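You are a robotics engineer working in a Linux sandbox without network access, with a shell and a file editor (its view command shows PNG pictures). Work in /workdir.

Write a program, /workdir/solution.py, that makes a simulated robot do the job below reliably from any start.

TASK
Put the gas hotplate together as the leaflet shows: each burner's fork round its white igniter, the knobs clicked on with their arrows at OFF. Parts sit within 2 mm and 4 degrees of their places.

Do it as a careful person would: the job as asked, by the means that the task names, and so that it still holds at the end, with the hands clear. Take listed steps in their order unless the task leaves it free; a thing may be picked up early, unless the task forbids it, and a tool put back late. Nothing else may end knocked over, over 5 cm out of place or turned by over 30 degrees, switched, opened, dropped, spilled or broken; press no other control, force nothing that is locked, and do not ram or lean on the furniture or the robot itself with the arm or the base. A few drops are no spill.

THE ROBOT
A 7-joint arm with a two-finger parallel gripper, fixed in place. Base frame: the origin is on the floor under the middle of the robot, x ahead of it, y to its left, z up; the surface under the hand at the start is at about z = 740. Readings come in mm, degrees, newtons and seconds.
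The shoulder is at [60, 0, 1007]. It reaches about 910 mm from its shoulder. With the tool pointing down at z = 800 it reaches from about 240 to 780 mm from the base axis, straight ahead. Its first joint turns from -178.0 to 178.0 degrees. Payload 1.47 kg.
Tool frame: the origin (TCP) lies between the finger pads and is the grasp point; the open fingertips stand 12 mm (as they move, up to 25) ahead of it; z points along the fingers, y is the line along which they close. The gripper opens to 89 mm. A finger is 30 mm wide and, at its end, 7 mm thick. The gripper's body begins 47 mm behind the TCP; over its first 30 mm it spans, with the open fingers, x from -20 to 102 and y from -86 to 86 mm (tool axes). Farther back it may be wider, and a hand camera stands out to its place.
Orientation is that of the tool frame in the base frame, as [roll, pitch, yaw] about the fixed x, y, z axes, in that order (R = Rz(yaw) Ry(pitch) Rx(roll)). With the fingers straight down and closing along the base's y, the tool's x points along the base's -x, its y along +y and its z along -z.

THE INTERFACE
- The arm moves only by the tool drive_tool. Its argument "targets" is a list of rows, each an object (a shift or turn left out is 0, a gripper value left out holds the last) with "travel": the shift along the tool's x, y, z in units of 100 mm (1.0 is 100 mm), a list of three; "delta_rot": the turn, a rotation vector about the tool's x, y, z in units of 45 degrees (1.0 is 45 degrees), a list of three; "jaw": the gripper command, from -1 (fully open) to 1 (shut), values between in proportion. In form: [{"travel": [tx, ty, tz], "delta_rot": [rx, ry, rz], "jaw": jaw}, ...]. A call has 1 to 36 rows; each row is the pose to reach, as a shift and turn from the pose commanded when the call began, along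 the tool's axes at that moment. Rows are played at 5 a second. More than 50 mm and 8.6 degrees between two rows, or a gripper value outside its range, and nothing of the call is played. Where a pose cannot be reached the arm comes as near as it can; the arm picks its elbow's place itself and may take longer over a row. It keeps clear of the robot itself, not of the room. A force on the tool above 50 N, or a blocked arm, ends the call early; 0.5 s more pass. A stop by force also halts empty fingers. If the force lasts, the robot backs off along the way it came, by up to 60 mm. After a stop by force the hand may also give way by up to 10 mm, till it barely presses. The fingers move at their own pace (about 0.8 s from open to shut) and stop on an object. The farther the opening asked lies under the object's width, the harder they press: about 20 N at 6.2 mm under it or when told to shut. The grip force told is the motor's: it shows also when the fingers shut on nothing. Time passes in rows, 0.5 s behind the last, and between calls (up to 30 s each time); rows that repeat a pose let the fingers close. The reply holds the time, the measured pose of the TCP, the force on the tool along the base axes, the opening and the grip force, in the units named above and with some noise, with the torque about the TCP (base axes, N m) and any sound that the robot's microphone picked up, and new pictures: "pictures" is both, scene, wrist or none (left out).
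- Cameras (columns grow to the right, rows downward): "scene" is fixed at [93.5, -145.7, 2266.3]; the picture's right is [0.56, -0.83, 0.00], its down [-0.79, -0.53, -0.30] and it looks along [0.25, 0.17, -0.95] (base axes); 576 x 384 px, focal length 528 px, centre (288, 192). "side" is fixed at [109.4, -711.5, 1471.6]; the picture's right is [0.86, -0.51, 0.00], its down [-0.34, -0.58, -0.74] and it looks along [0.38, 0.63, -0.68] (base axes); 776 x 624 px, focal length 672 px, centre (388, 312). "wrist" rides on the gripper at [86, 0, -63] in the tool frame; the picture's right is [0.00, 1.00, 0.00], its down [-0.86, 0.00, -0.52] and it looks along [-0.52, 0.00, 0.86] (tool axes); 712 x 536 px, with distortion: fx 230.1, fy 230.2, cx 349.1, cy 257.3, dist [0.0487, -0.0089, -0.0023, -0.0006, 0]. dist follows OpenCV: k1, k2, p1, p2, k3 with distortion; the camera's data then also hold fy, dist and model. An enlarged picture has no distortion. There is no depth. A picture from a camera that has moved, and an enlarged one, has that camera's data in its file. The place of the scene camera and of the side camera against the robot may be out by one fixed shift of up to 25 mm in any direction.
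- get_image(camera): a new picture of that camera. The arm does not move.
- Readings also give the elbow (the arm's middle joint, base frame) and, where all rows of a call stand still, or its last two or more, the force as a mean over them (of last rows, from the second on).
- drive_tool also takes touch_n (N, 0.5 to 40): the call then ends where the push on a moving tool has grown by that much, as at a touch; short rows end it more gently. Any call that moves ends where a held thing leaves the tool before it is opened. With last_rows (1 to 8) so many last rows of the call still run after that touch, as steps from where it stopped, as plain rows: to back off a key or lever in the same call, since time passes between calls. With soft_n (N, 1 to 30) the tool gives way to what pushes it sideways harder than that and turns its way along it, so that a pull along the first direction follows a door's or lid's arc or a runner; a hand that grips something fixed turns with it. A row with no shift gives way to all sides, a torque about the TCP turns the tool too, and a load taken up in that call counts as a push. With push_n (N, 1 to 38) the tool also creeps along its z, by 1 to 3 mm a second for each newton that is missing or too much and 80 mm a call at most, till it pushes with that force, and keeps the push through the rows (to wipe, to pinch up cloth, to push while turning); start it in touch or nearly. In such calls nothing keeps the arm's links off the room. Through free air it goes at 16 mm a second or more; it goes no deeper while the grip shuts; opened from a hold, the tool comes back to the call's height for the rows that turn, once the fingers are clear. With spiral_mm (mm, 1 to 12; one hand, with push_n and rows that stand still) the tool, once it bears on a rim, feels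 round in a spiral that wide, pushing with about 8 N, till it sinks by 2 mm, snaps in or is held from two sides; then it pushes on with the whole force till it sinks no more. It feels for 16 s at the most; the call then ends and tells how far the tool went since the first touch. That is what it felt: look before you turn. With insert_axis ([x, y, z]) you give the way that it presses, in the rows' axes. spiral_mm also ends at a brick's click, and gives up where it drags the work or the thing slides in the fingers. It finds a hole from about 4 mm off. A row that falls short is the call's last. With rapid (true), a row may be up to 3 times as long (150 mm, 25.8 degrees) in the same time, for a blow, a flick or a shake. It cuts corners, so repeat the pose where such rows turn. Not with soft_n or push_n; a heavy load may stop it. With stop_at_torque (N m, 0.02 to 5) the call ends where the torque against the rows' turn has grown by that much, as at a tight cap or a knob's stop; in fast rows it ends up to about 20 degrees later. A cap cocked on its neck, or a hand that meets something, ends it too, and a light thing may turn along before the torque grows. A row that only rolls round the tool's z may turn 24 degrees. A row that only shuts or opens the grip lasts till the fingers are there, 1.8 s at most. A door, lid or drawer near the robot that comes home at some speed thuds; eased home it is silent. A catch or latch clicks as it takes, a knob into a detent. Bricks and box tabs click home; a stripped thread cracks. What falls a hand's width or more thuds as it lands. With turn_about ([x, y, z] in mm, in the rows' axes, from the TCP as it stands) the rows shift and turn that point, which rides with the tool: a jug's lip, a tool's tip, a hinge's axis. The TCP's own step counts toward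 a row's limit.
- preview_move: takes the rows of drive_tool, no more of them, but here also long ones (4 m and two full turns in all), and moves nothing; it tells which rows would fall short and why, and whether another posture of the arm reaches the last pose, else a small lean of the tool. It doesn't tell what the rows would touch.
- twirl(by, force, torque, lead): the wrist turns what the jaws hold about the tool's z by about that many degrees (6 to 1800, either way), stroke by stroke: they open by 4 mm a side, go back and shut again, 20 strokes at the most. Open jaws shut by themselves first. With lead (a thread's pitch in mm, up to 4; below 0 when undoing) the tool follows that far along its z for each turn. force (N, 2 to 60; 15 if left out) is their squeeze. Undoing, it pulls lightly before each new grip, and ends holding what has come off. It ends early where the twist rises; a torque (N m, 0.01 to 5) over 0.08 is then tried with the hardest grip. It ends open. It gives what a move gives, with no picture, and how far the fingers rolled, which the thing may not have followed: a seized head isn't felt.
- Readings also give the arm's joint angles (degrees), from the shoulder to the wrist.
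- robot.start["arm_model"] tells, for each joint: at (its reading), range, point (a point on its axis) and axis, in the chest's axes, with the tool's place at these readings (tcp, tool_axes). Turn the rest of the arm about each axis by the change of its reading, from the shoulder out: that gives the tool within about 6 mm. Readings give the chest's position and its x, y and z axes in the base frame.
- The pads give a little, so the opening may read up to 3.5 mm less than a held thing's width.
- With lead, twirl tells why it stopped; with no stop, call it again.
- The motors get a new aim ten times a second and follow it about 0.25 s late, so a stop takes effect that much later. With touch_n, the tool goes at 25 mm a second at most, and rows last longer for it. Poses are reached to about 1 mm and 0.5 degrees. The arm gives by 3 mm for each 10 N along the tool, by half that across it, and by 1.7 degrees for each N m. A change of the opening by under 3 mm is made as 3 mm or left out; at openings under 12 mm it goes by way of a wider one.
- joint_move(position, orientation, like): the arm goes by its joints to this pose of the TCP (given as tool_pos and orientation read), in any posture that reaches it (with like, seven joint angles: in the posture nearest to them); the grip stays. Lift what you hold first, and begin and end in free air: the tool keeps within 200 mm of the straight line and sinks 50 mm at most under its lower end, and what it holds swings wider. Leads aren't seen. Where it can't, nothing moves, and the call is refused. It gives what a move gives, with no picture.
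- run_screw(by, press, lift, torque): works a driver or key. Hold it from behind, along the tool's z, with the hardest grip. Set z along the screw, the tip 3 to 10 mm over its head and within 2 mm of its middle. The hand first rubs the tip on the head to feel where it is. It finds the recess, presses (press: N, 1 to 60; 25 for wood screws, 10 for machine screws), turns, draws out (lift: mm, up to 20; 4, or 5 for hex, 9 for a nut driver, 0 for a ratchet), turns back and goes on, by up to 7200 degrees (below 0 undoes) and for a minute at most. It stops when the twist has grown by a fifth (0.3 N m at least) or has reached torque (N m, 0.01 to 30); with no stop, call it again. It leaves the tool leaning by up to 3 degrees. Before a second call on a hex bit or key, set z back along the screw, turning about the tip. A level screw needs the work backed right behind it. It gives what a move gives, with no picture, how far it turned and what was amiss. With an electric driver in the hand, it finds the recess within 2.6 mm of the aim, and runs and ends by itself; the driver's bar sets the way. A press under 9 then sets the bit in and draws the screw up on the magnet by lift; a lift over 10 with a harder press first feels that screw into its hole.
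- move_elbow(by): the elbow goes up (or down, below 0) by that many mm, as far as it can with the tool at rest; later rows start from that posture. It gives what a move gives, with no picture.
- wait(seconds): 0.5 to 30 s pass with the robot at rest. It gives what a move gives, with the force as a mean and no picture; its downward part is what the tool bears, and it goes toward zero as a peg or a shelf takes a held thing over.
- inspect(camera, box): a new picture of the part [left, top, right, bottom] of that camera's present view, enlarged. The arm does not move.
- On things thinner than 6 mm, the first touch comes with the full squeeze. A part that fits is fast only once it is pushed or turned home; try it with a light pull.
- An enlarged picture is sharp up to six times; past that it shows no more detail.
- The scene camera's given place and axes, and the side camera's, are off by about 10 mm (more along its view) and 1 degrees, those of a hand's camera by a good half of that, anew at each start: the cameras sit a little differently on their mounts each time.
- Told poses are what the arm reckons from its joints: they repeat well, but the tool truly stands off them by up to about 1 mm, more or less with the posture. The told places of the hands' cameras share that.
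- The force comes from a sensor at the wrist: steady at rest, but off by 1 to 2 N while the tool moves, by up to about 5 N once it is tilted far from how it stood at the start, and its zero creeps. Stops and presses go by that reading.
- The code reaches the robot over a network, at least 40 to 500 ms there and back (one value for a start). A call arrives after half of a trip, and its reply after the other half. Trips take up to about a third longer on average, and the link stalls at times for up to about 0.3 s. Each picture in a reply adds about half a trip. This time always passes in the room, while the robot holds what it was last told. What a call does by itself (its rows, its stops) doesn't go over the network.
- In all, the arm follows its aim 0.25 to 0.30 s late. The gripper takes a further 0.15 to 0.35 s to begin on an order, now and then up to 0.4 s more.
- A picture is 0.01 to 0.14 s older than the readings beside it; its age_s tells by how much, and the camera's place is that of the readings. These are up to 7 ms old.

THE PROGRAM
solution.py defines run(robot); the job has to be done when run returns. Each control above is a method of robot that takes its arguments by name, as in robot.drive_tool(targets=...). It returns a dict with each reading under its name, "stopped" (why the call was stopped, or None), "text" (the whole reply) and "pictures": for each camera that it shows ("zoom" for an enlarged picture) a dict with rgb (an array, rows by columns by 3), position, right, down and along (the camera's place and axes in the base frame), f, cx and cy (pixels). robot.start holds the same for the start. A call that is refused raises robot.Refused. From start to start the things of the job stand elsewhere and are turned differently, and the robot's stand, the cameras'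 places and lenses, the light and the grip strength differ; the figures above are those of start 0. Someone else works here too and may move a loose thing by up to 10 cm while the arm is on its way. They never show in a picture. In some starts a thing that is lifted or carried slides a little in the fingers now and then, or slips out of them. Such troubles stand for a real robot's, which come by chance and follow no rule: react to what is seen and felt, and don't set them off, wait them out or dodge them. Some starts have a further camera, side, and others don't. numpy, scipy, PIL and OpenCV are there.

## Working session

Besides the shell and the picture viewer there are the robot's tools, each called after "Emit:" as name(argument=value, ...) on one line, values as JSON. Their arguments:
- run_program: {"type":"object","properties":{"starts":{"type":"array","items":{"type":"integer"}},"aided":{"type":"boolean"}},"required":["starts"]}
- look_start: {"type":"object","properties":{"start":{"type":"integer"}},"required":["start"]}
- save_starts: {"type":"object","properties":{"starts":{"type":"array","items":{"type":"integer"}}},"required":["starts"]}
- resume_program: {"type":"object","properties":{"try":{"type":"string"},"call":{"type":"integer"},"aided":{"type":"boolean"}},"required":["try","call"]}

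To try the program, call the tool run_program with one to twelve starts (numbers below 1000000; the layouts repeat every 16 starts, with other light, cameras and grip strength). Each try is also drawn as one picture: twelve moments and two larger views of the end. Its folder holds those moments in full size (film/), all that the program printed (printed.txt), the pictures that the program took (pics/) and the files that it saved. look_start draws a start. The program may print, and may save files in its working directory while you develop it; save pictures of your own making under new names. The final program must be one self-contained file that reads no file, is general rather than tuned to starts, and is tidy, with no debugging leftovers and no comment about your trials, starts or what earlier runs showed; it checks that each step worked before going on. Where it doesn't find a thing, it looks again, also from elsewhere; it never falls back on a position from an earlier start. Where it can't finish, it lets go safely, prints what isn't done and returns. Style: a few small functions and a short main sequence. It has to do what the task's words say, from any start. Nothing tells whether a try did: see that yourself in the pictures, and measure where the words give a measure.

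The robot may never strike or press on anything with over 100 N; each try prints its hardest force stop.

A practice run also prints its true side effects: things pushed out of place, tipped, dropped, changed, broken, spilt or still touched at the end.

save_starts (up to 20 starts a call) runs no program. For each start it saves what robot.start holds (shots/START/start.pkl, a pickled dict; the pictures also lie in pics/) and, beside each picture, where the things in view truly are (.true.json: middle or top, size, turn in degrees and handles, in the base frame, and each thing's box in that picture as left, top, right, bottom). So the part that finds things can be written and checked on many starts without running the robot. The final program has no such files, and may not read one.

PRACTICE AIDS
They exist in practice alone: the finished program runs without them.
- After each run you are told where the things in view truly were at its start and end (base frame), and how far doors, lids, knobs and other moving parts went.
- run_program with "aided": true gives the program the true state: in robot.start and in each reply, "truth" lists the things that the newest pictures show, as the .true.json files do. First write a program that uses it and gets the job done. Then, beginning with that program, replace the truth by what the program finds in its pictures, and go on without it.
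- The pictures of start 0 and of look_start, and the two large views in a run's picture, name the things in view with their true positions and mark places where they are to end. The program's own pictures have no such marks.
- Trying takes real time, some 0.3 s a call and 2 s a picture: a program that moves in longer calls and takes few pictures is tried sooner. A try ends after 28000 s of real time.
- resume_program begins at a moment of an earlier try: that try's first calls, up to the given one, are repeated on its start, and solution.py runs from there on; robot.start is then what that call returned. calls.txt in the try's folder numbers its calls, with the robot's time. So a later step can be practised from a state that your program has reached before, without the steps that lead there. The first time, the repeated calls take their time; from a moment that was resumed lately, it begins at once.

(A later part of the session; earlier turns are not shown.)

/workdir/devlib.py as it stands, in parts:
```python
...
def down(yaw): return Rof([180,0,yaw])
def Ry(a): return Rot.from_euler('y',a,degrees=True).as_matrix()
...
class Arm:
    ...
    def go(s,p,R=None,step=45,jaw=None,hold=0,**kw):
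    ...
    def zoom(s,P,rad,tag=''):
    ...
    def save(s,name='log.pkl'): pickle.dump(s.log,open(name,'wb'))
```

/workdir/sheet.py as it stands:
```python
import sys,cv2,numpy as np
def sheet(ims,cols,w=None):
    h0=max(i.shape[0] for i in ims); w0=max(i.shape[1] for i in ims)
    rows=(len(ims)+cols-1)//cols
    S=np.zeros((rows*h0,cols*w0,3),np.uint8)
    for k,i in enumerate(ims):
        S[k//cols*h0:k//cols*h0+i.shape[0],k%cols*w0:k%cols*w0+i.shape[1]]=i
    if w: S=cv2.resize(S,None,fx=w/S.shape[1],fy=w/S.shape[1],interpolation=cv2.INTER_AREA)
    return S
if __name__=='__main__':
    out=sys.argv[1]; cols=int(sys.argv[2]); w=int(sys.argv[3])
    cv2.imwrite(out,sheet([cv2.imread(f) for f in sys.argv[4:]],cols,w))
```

Emit:
run_program(starts=[1], aided=true)

```text
start 1: the program ran to its end; ended at 91 s after 83 calls; force stops 0; side effects: none; picture: runs/005_start1/film.png
truly, at the start (base frame, mm): hotplate base middle [428.0, 54.0, 789.0], turned -89.0 degrees; large drip ring middle [409.0, 417.0, 747.0], turned -94.0 degrees; large burner body middle [698.0, 254.0, 756.0], turned -77.0 degrees; large flame ring middle [723.0, 119.0, 748.0], turned -89.0 degrees; black ring cap middle [734.0, -20.0, 747.0], turned -3.0 degrees; inner flame crown middle [432.0, 553.0, 750.0], turned -74.0 degrees; inner burner disc middle [317.0, 598.0, 747.0], turned 27.0 degrees; large grate middle [701.0, 552.0, 774.0], turned -155.0 degrees; small drip ring middle [337.0, -276.0, 747.0], turned -91.0 degrees; small burner body middle [712.0, -134.0, 755.0], turned -66.0 degrees; small flame ring middle [715.0, -294.0, 748.0], turned -69.0 degrees; small burner disc middle [789.0, -393.0, 747.0], turned -169.0 degrees; small grate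 middle [539.0, -300.0, 774.0], turned -104.0 degrees; red gas knob middle [338.0, -448.0, 754.0], turned 173.0 degrees; red gas knob middle [476.0, -533.0, 754.0], turned 39.0 degrees; red gas knob middle [399.0, -471.0, 754.0], turned 15.0 degrees
truly, at the end (base frame, mm): hotplate base middle [428.0, 54.0, 789.0], turned -89.0 degrees; large drip ring middle [409.0, 417.0, 747.0], turned -94.0 degrees; large burner body middle [698.0, 254.0, 756.0], turned -77.0 degrees; large flame ring middle [723.0, 119.0, 748.0], turned -89.0 degrees; black ring cap middle [734.0, -20.0, 747.0], turned -3.0 degrees; inner flame crown middle [432.0, 553.0, 750.0], turned -74.0 degrees; inner burner disc middle [317.0, 598.0, 747.0], turned 27.0 degrees; large grate middle [701.0, 552.0, 774.0], turned -155.0 degrees; small drip ring middle [337.0, -276.0, 747.0], turned -91.0 degrees; small burner body middle [712.0, -134.0, 755.0], turned -66.0 degrees; small flame ring middle [715.0, -294.0, 748.0], turned -69.0 degrees; small burner disc middle [789.0, -393.0, 747.0], turned -169.0 degrees; small grate middle [550.0, -385.0, 774.0], turned -104.0 degrees; red gas knob middle [338.0, -448.0, 754.0], turned 173.0 degrees; red gas knob middle [476.0, -533.0, 754.0], turned 39.0 degrees; red gas knob middle [399.0, -471.0, 754.0], turned 15.0 degrees
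 F [0.1, -0.3, -0.2] w 88.7 [33.4, 63.3, 10.7, 24.9, -9.8, 91.9, -156.2] 68.8
go [630.  409.3 920. ] -> [630.0, 409.1, 920.0] [-179.9, 0.3, -166.0] None [] F [0.3, 0.2, -0.6] w 88.7 [33.5, 58.4, 6.7, 36.3, -5.9, 85.3, -156.6] 70.1
go [488.7 582.1 900. ] -> [522.3, 537.2, 905.0] [179.7, 0.0, -152.2] None ['row 4 (row 4: the arm is stretched; short by 12.0 mm and 1.0 degrees)'] F [0.2, 0.0, 0.0] w 88.7 [47.7, 68.4, 8.4, 20.4, -7.6, 91.3, -157.1] 72.4
go [488.7 582.1 857. ] -> [493.3, 572.4, 865.1] [-180.0, 0.4, -148.9] None ['row 2 (row 2: the arm is stretched; short by 13.0 mm and 1.0 degrees)'] F [-0.2, -0.5, -0.1] w 88.7 [51.6, 70.8, 6.5, 22.6, -6.4, 86.4, -157.0] 73.7
go [452.5 565.8 900. ] -> [451.7, 566.1, 899.2] [-180.0, 0.1, -148.0] None [] F [0.2, -0.1, 0.0] w 88.7 [55.1, 51.1, 0.3, 52.4, -0.3, 76.4, -156.5] 75.9
go [452.5 565.8 857. ] -> [452.2, 566.4, 858.9] [-180.0, 0.1, -148.0] None [] F [0.2, 0.0, -0.2] w 88.7 [54.9, 52.2, 0.9, 57.0, -0.8, 70.7, -156.3] 77.7
go [452.5 565.8 920. ] -> [452.3, 567.4, 921.3] [-180.0, 0.1, -148.0] None [] F [0.4, 0.1, 0.3] w 88.7 [54.6, 51.8, 1.6, 47.6, -1.3, 80.5, -156.1] 79.2
go [376.4 651.6 900. ] -> [405.4, 617.4, 909.4] [179.8, 0.0, -141.8] None ['row 2 (row 2: the arm is stretched; short by 8.0 mm and 1.0 degrees)'] F [0.5, 0.2, -0.1] w 88.7 [59.9, 63.9, 3.2, 27.9, -2.7, 88.2, -156.8] 80.4
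go [376.4 651.6 854. ] -> [390.0, 633.0, 880.0] [179.8, 0.0, -140.1] None ['row 2 (row 2: the arm is stretched; short by 36.0 mm and 2.0 degrees)'] F [0.0, -0.2, -0.2] w 88.7 [61.9, 70.3, 3.1, 20.9, -2.8, 88.8, -157.0] 81.9
go [334.9 614.2 900. ] -> [335.1, 613.1, 899.1] [180.0, 0.1, -137.5] None [] F [-0.5, 0.3, -0.3] w 88.7 [65.1, 45.4, 1.2, 62.2, -1.0, 72.3, -156.2] 83.4
go [334.9 614.2 854. ] -> [335.1, 613.3, 852.4] [179.9, 0.2, -137.5] None [] F [0.3, -0.2, 0.4] w 88.7 [64.7, 47.3, 1.9, 66.6, -1.5, 65.9, -155.9] 85.3
go [334.9 614.2 920. ] -> [334.2, 613.2, 918.6] [-179.9, 0.0, -137.5] None [] F [0.1, 0.5, -0.4] w 88.7 [64.4, 45.2, 2.8, 59.3, -2.1, 75.6, -155.6] 86.7
go [479.3 450.6 914. ] -> [479.4, 449.9, 913.9] [-179.9, 0.1, -154.3] None [] F [0.3, 0.5, 0.1] w 88.7 [49.7, 30.8, -3.4, 83.7, 1.8, 65.4, -159.8] 88.6
go [411.1 418.  914. ] -> [410.8, 417.1, 913.7] [-179.9, 0.2, -154.2] None [] F [0.0, 0.2, 0.1] w 88.7 [51.7, 16.9, -1.9, 104.4, 0.4, 58.5, -156.2] 89.9
go [411.1 418.  920. ] -> [411.2, 417.2, 918.9] [-179.9, 0.1, -154.2] None [] F [0.2, -0.2, 0.1] w 88.7 [51.6, 16.7, -1.8, 103.7, 0.5, 59.5, -156.2] 91.1
```

```bash
cd /workdir; ls runs/005_start1; python3 - <<'E'
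import cv2,glob,pickle
from sheet import sheet
L=pickle.load(open('runs/005_start1/log.pkl','rb')) if glob.glob('runs/005_start1/log.pkl') else None
ims=[l['pic']['rgb'][...,::-1] for l in L]
cv2.imwrite('v/a.png',sheet(ims[:8],3,2000))
cv2.imwrite('v/b.png',sheet(ims[8:17],3,2000))
cv2.imwrite('v/c.png',sheet(ims[17:],3,2000))
E
```

```text
calls.txt
film
film.png
log.pkl
pics
printed.txt
solution.py
```

View /workdir/v/a.png

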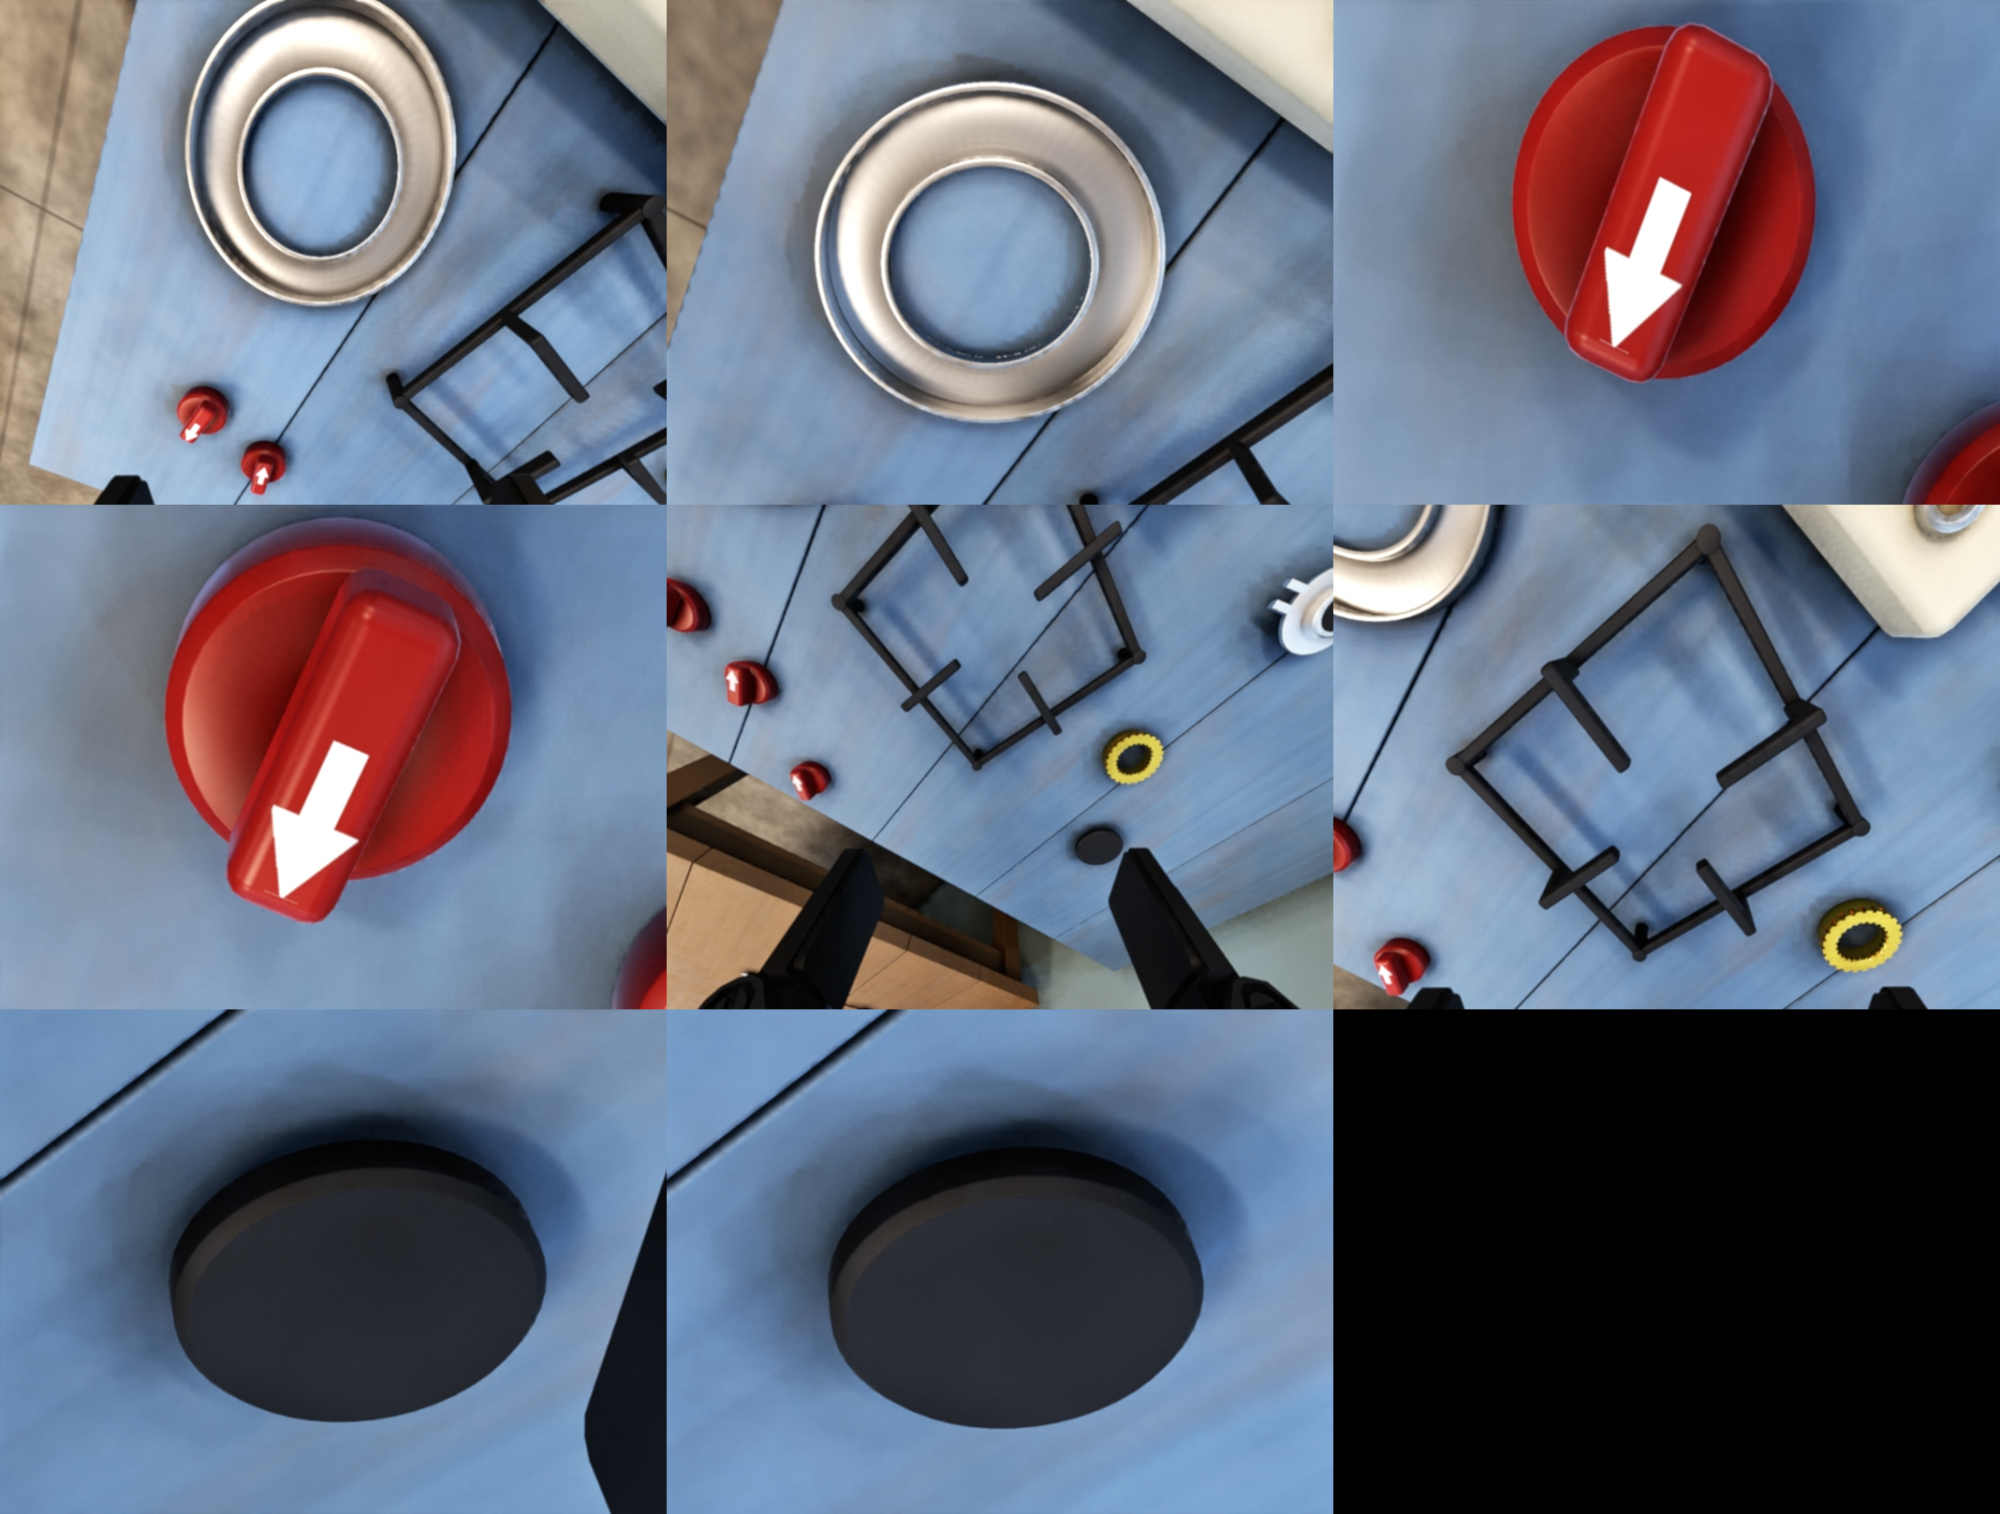

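View /workdir/v/b.png

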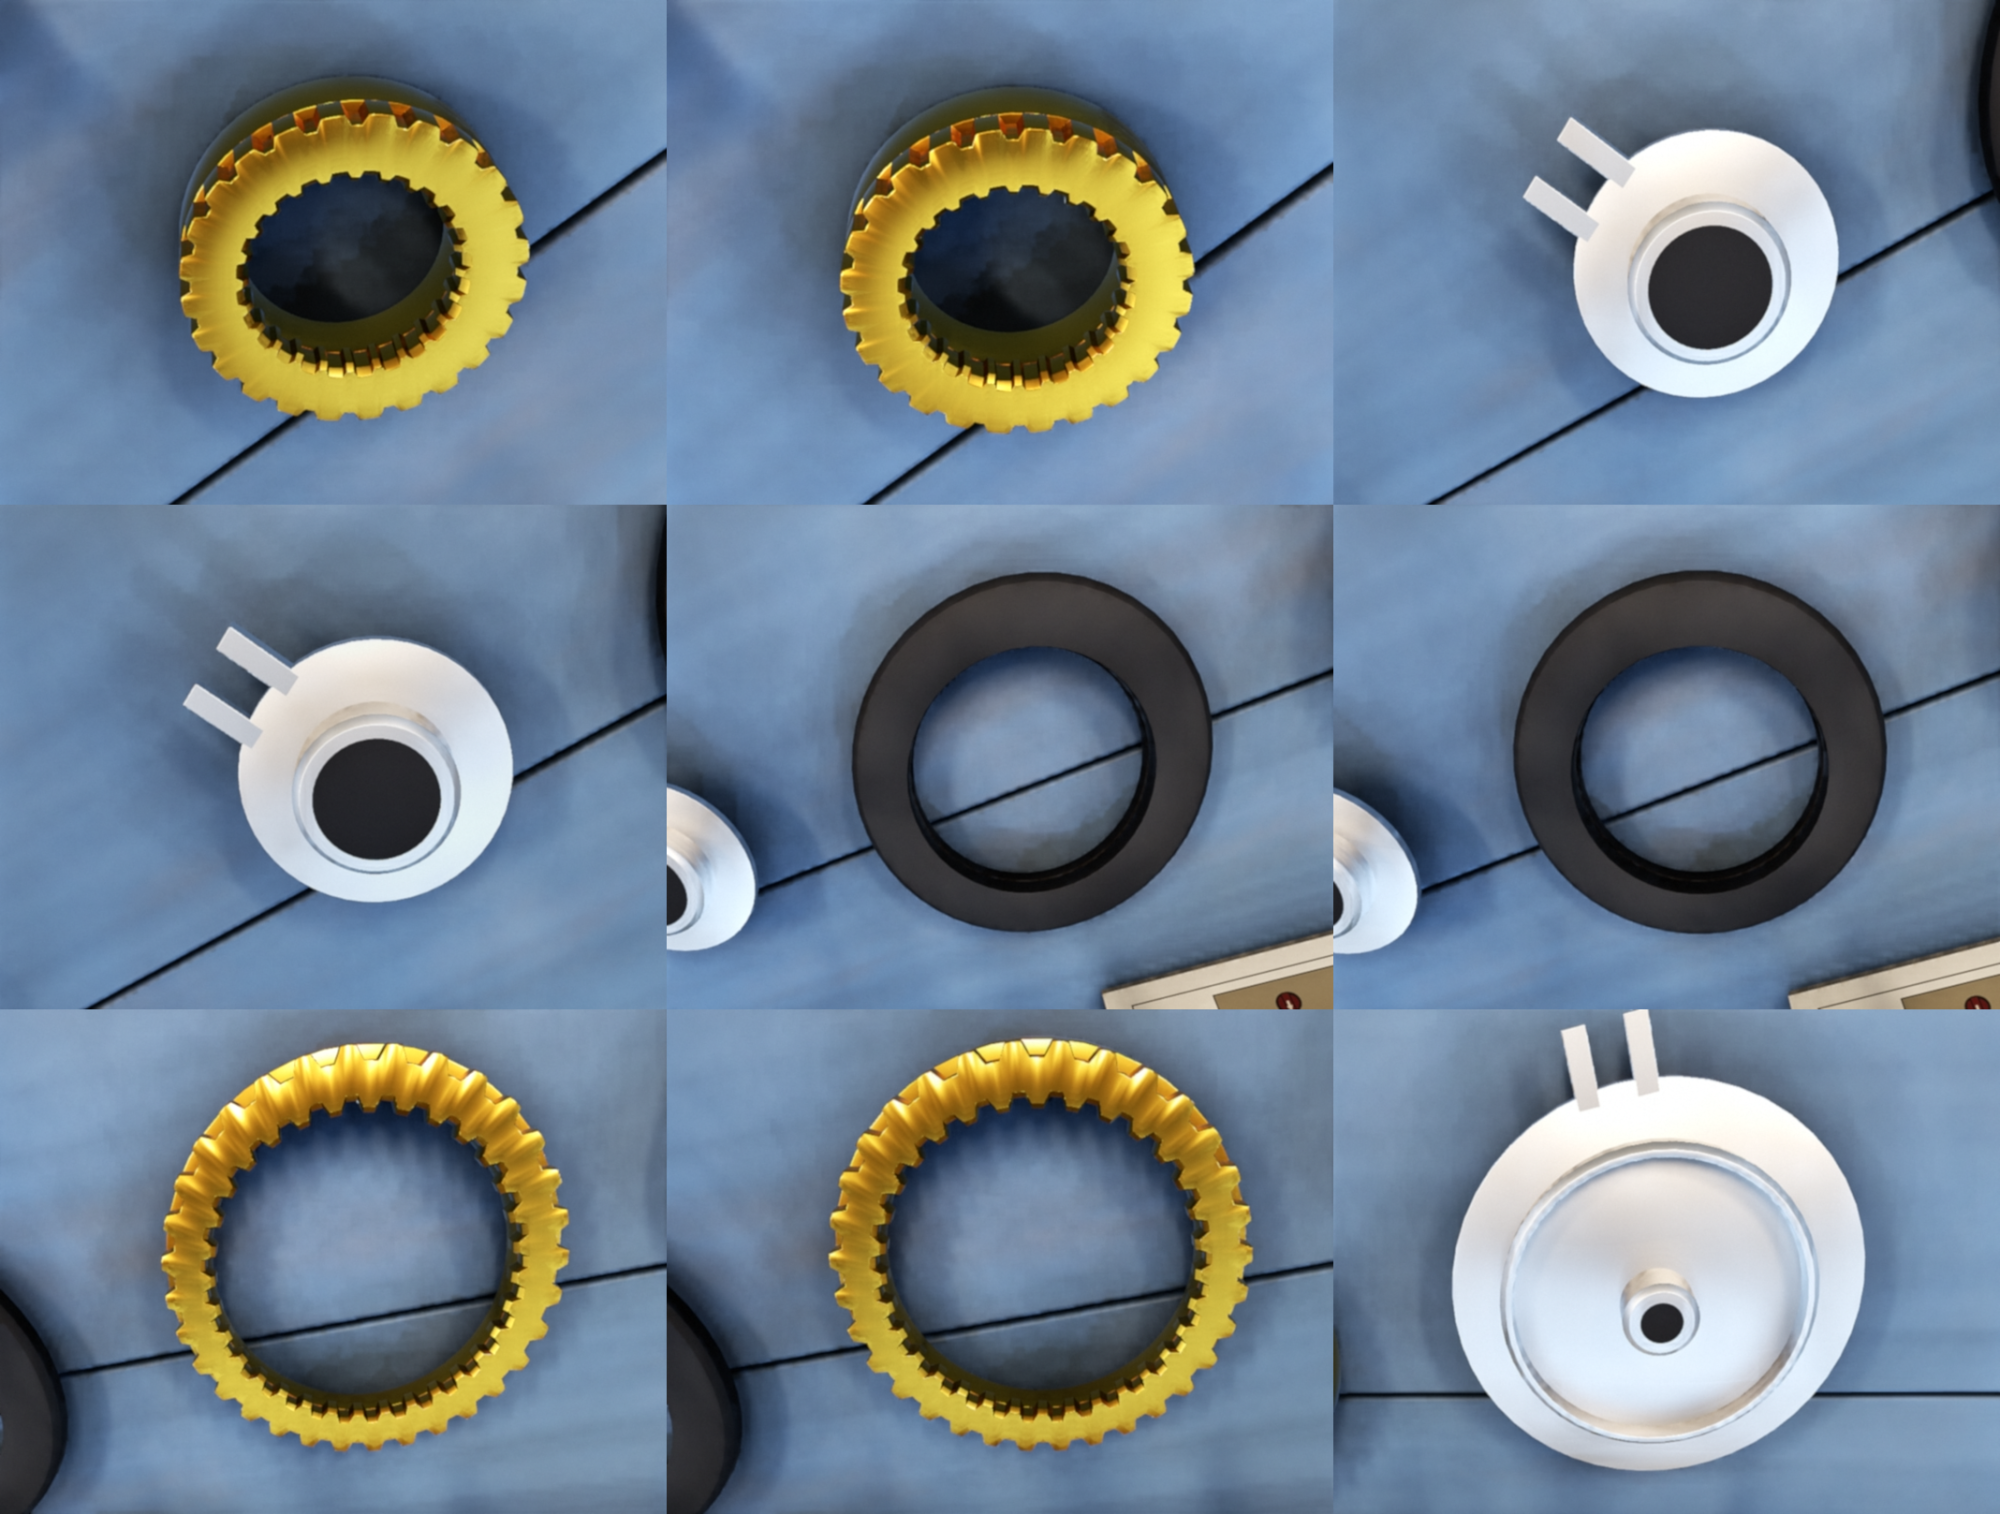

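View /workdir/v/c.png

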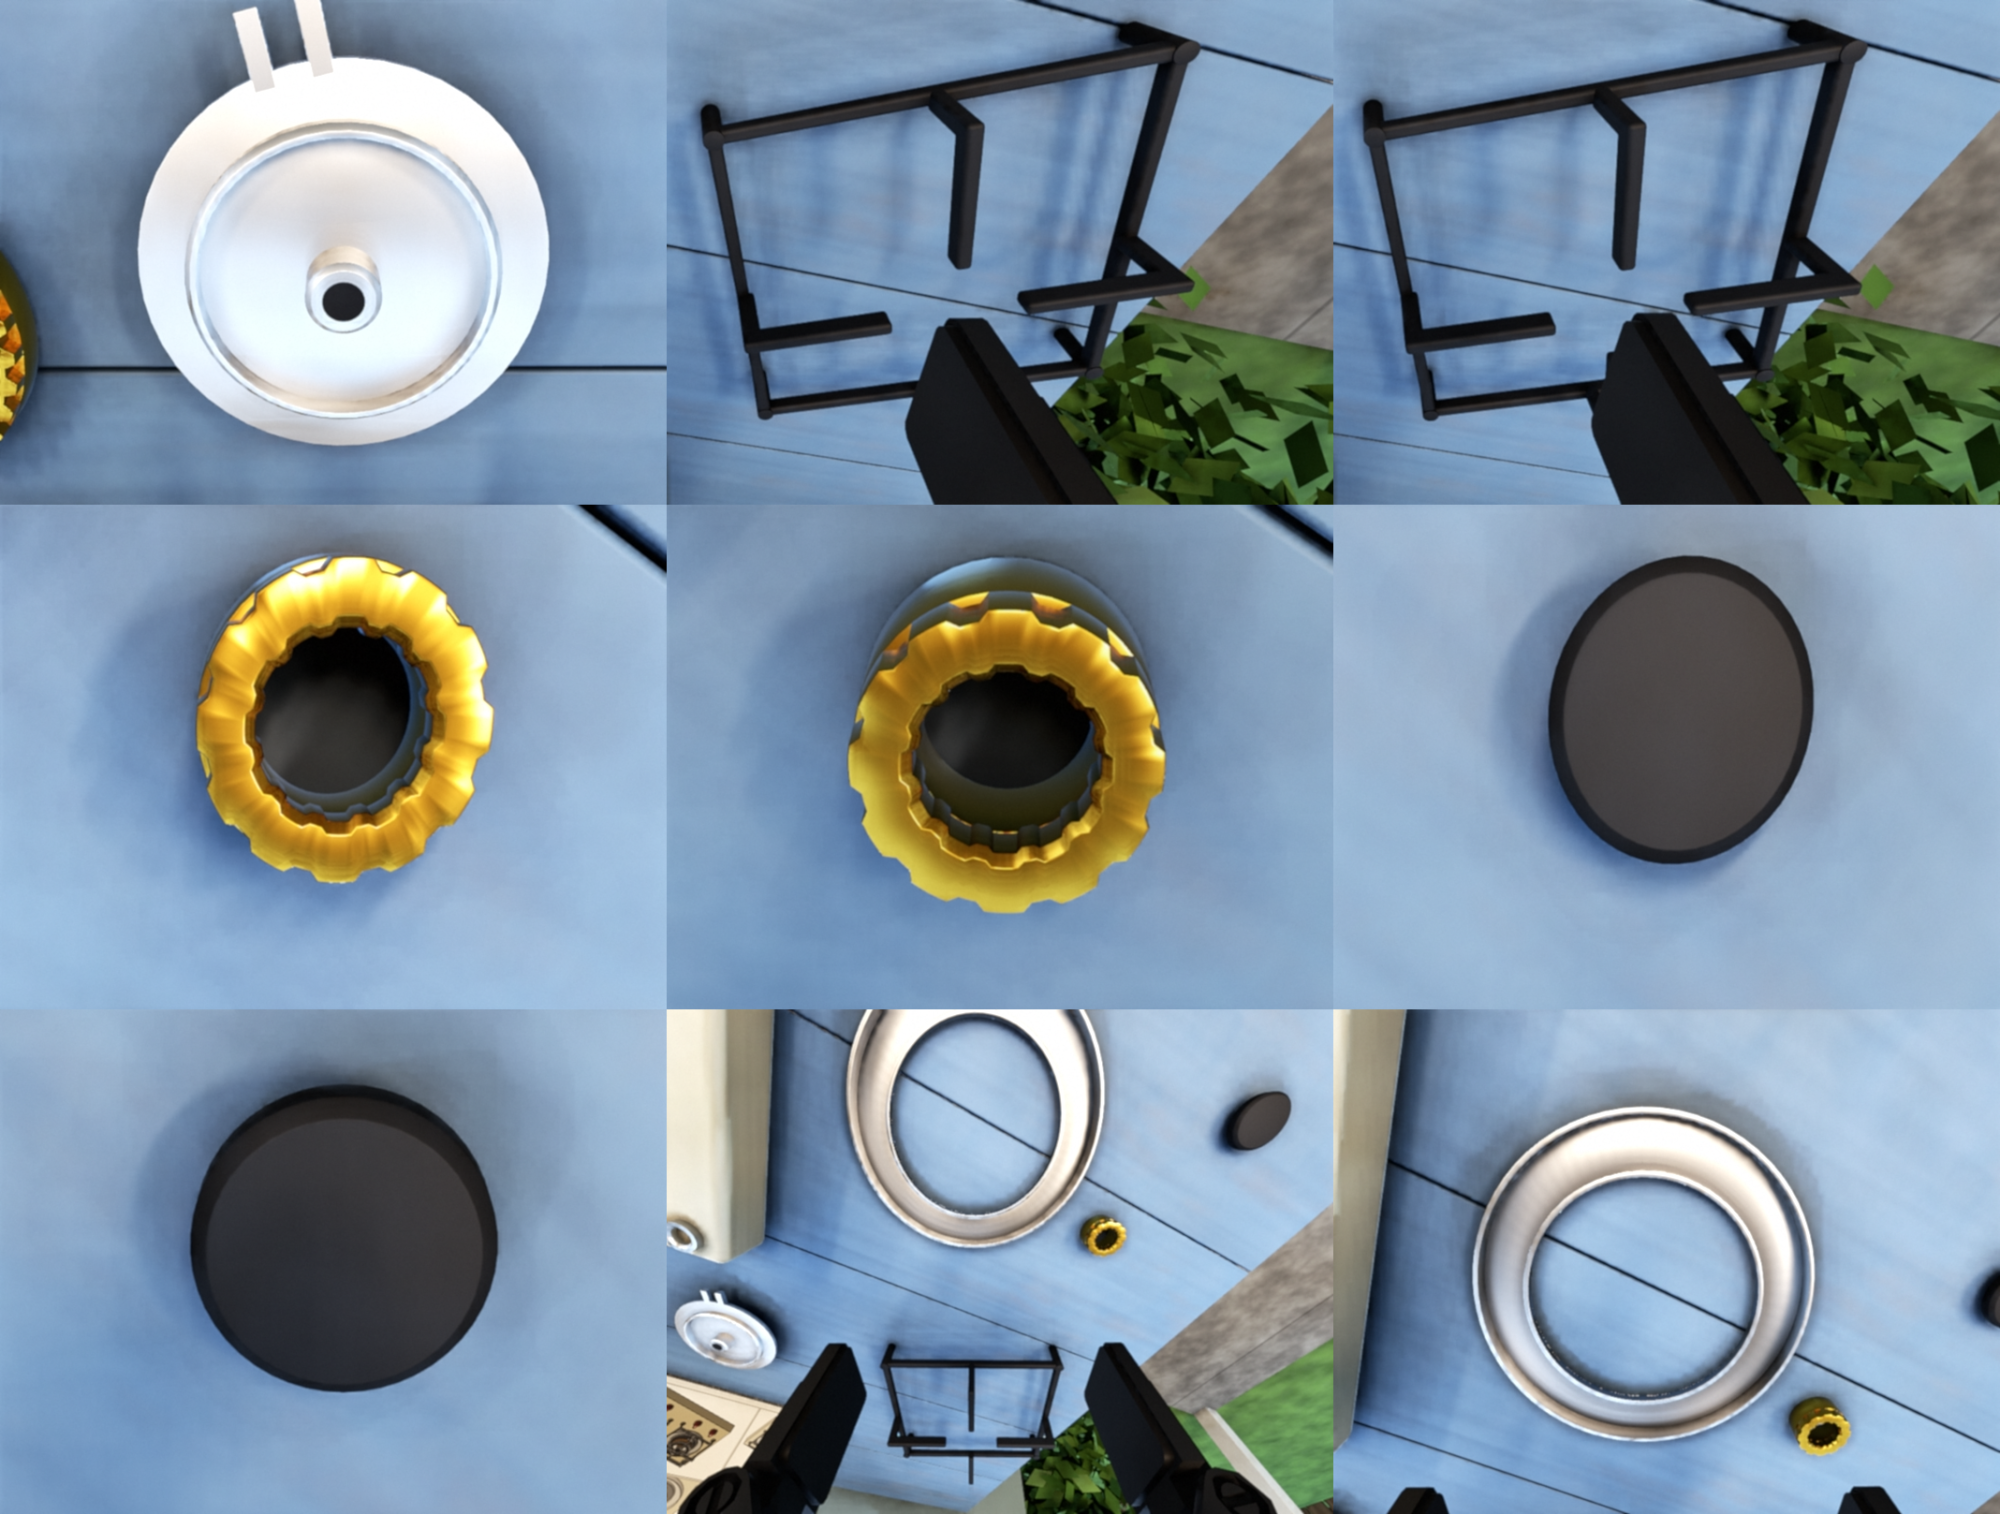

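```bash
cd /workdir; cat > m.py <<'E'
def run(robot):
    a=Arm(robot)
    T=robot.start['truth']
    B=np.array([425,54,800.])
    big=np.array([462,172,805.]); small=np.array([462,-78,805.])
    # overview from many yaws
    for yaw,tilt,pos in [(180,-0,[420,54,1000]),(180,25,[470,54,1000]),(135,10,[450,30,1000]),(90,10,[430,0,1000]),(45,0,[400,0,1000]),(0,0,[430,54,1000]),(0,25,[380,54,1000]),(-45,0,[430,80,1000]),(-90,10,[430,110,1000])]:
        R=down(yaw)@Ry(tilt)
        a.go(pos,R,jaw=-1,hold=1)
        a.zoom(B,290,'base')
        a.zoom(big,80,'big'); a.zoom(small,60,'small')
    a.go([430,110,1000],down(0)); a.go([430,110,1000],down(90)); a.go([430,110,1000],down(180))
    a.save()
E
cat devlib.py m.py > solution.py
```

```text
(no output)
```

Emit:
run_program(starts=[1], aided=true)

```text
start 1: the program ran to its end; ended at 34 s after 39 calls; force stops 0; side effects: none; picture: runs/006_start1/film.png
truly, at the start (base frame, mm): hotplate base middle [428.0, 54.0, 789.0], turned -89.0 degrees; large drip ring middle [409.0, 417.0, 747.0], turned -94.0 degrees; large burner body middle [698.0, 254.0, 756.0], turned -77.0 degrees; large flame ring middle [723.0, 119.0, 748.0], turned -89.0 degrees; black ring cap middle [734.0, -20.0, 747.0], turned -3.0 degrees; inner flame crown middle [432.0, 553.0, 750.0], turned -74.0 degrees; inner burner disc middle [317.0, 598.0, 747.0], turned 27.0 degrees; large grate middle [701.0, 552.0, 774.0], turned -155.0 degrees; small drip ring middle [337.0, -276.0, 747.0], turned -91.0 degrees; small burner body middle [712.0, -134.0, 755.0], turned -66.0 degrees; small flame ring middle [715.0, -294.0, 748.0], turned -69.0 degrees; small burner disc middle [789.0, -393.0, 747.0], turned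 -169.0 degrees; small grate middle [539.0, -300.0, 774.0], turned -104.0 degrees; red gas knob middle [338.0, -448.0, 754.0], turned 173.0 degrees; red gas knob middle [476.0, -533.0, 754.0], turned 39.0 degrees; red gas knob middle [399.0, -471.0, 754.0], turned 15.0 degrees
truly, at the end (base frame, mm): hotplate base middle [428.0, 54.0, 789.0], turned -89.0 degrees; large drip ring middle [409.0, 417.0, 747.0], turned -94.0 degrees; large burner body middle [698.0, 254.0, 756.0], turned -77.0 degrees; large flame ring middle [723.0, 119.0, 748.0], turned -89.0 degrees; black ring cap middle [734.0, -20.0, 747.0], turned -3.0 degrees; inner flame crown middle [432.0, 553.0, 750.0], turned -74.0 degrees; inner burner disc middle [317.0, 598.0, 747.0], turned 27.0 degrees; large grate middle [701.0, 552.0, 774.0], turned -155.0 degrees; small drip ring middle [337.0, -276.0, 747.0], turned -91.0 degrees; small burner body middle [712.0, -134.0, 755.0], turned -66.0 degrees; small flame ring middle [715.0, -294.0, 748.0], turned -69.0 degrees; small burner disc middle [789.0, -393.0, 747.0], turned -169.0 degrees; small grate middle [539.0, -300.0, 774.0], turned -104.0 degrees; red gas knob middle [338.0, -448.0, 754.0], turned 173.0 degrees; red gas knob middle [476.0, -533.0, 754.0], turned 39.0 degrees; red gas knob middle [399.0, -471.0, 754.0], turned 15.0 degrees
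go [ 420   54 1000] -> [420.0, 54.3, 999.7] [-180.0, 0.2, 179.9] None [] F [0.1, 0.0, -0.1] w 88.7 [44.8, -25.9, -31.1, 132.7, -13.9, 70.2, -158.8] 1.5
go [ 470   54 1000] -> [470.4, 54.3, 1000.4] [180.0, -25.0, 179.8] None [] F [-0.7, 0.4, -0.2] w 88.7 [121.0, -51.8, -83.9, 95.9, -34.7, 110.1, -137.2] 4.8
go [ 450   30 1000] -> [449.6, 29.9, 999.7] [-179.9, -9.9, 134.8] None [] F [0.3, -0.2, -0.3] w 88.7 [88.9, -47.0, -67.4, 119.9, -33.0, 86.2, -100.1] 7.7
go [ 430    0 1000] -> [429.7, -0.3, 999.5] [-179.9, -9.9, 90.0] None [] F [0.0, 0.0, -0.3] w 88.7 [68.8, -46.2, -58.0, 130.2, -29.3, 76.7, -63.9] 10.5
go [ 400    0 1000] -> [399.8, 0.4, 999.7] [180.0, 0.2, 44.9] None [] F [0.0, -0.2, 0.3] w 88.7 [53.4, -38.2, -42.6, 135.4, -25.7, 76.3, -20.8] 13.3
go [ 430   54 1000] -> [430.1, 53.9, 1000.0] [179.9, -0.1, 0.1] None [] F [-0.2, -0.1, -0.1] w 88.7 [49.3, -24.7, -35.4, 130.8, -15.0, 70.4, 21.5] 16.1
go [ 380   54 1000] -> [380.3, 53.6, 999.8] [179.8, -25.0, 0.1] None [] F [0.2, -0.3, 0.8] w 88.7 [37.6, -54.6, -21.3, 158.7, -33.1, 53.7, 36.4] 18.5
go [ 430   80 1000] -> [429.8, 80.7, 1000.4] [179.8, 0.1, -44.9] None [] F [-0.2, -0.2, -0.5] w 88.7 [38.3, -20.3, -23.0, 130.0, -8.3, 69.2, 64.5] 21.5
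go [ 430  110 1000] -> [429.6, 110.4, 1000.0] [-179.9, -10.2, -90.1] None [] F [-0.2, 0.1, 0.3] w 88.7 [32.2, -14.7, -9.2, 126.2, -12.3, 72.7, 117.6] 24.3
go [ 430  110 1000] -> [430.3, 109.6, 999.6] [179.9, 0.0, -0.1] None [] F [0.2, 0.1, 0.2] w 88.7 [44.3, -19.1, -24.6, 129.0, -8.5, 68.7, 24.0] 28.1
go [ 430  110 1000] -> [429.9, 109.7, 1000.1] [180.0, 0.2, 90.1] None [] F [0.3, -0.1, 0.0] w 88.7 [60.6, -22.7, -38.4, 128.6, -14.9, 70.2, -60.5] 31.2
go [ 430  110 1000] -> [430.1, 110.1, 1000.1] [-179.8, 0.1, -179.7] None [] F [-0.1, -0.2, -0.4] w 88.7 [79.4, -31.0, -52.4, 127.8, -25.3, 74.0, -141.5] 34.3
```

```bash
cd /workdir; python3 - <<'E'
import cv2,glob,pickle
from sheet import sheet
L=pickle.load(open('runs/006_start1/log.pkl','rb'))
ims=[l['pic']['rgb'][...,::-1] for l in L]
cv2.imwrite('v/a.png',sheet(ims[0:3]+ims[3:6]+ims[9:12]+ims[15:18],3,1900))
print([(l['pic']['f']) for l in L])
E
```

```text
[242.9, 1094.3, 1436.3, 242.9, 1121.3, 1518.3, 242.9, 575.3, 1209.2, 280.2, 562.4, 1581.7, 242.9, 314.1, 1011.9, 242.9, 879.8, 1200.7, 242.9, 1038.4, 1439.1, 242.9, 823.0, 484.9, 281.4, 1170.0, 713.2]
```

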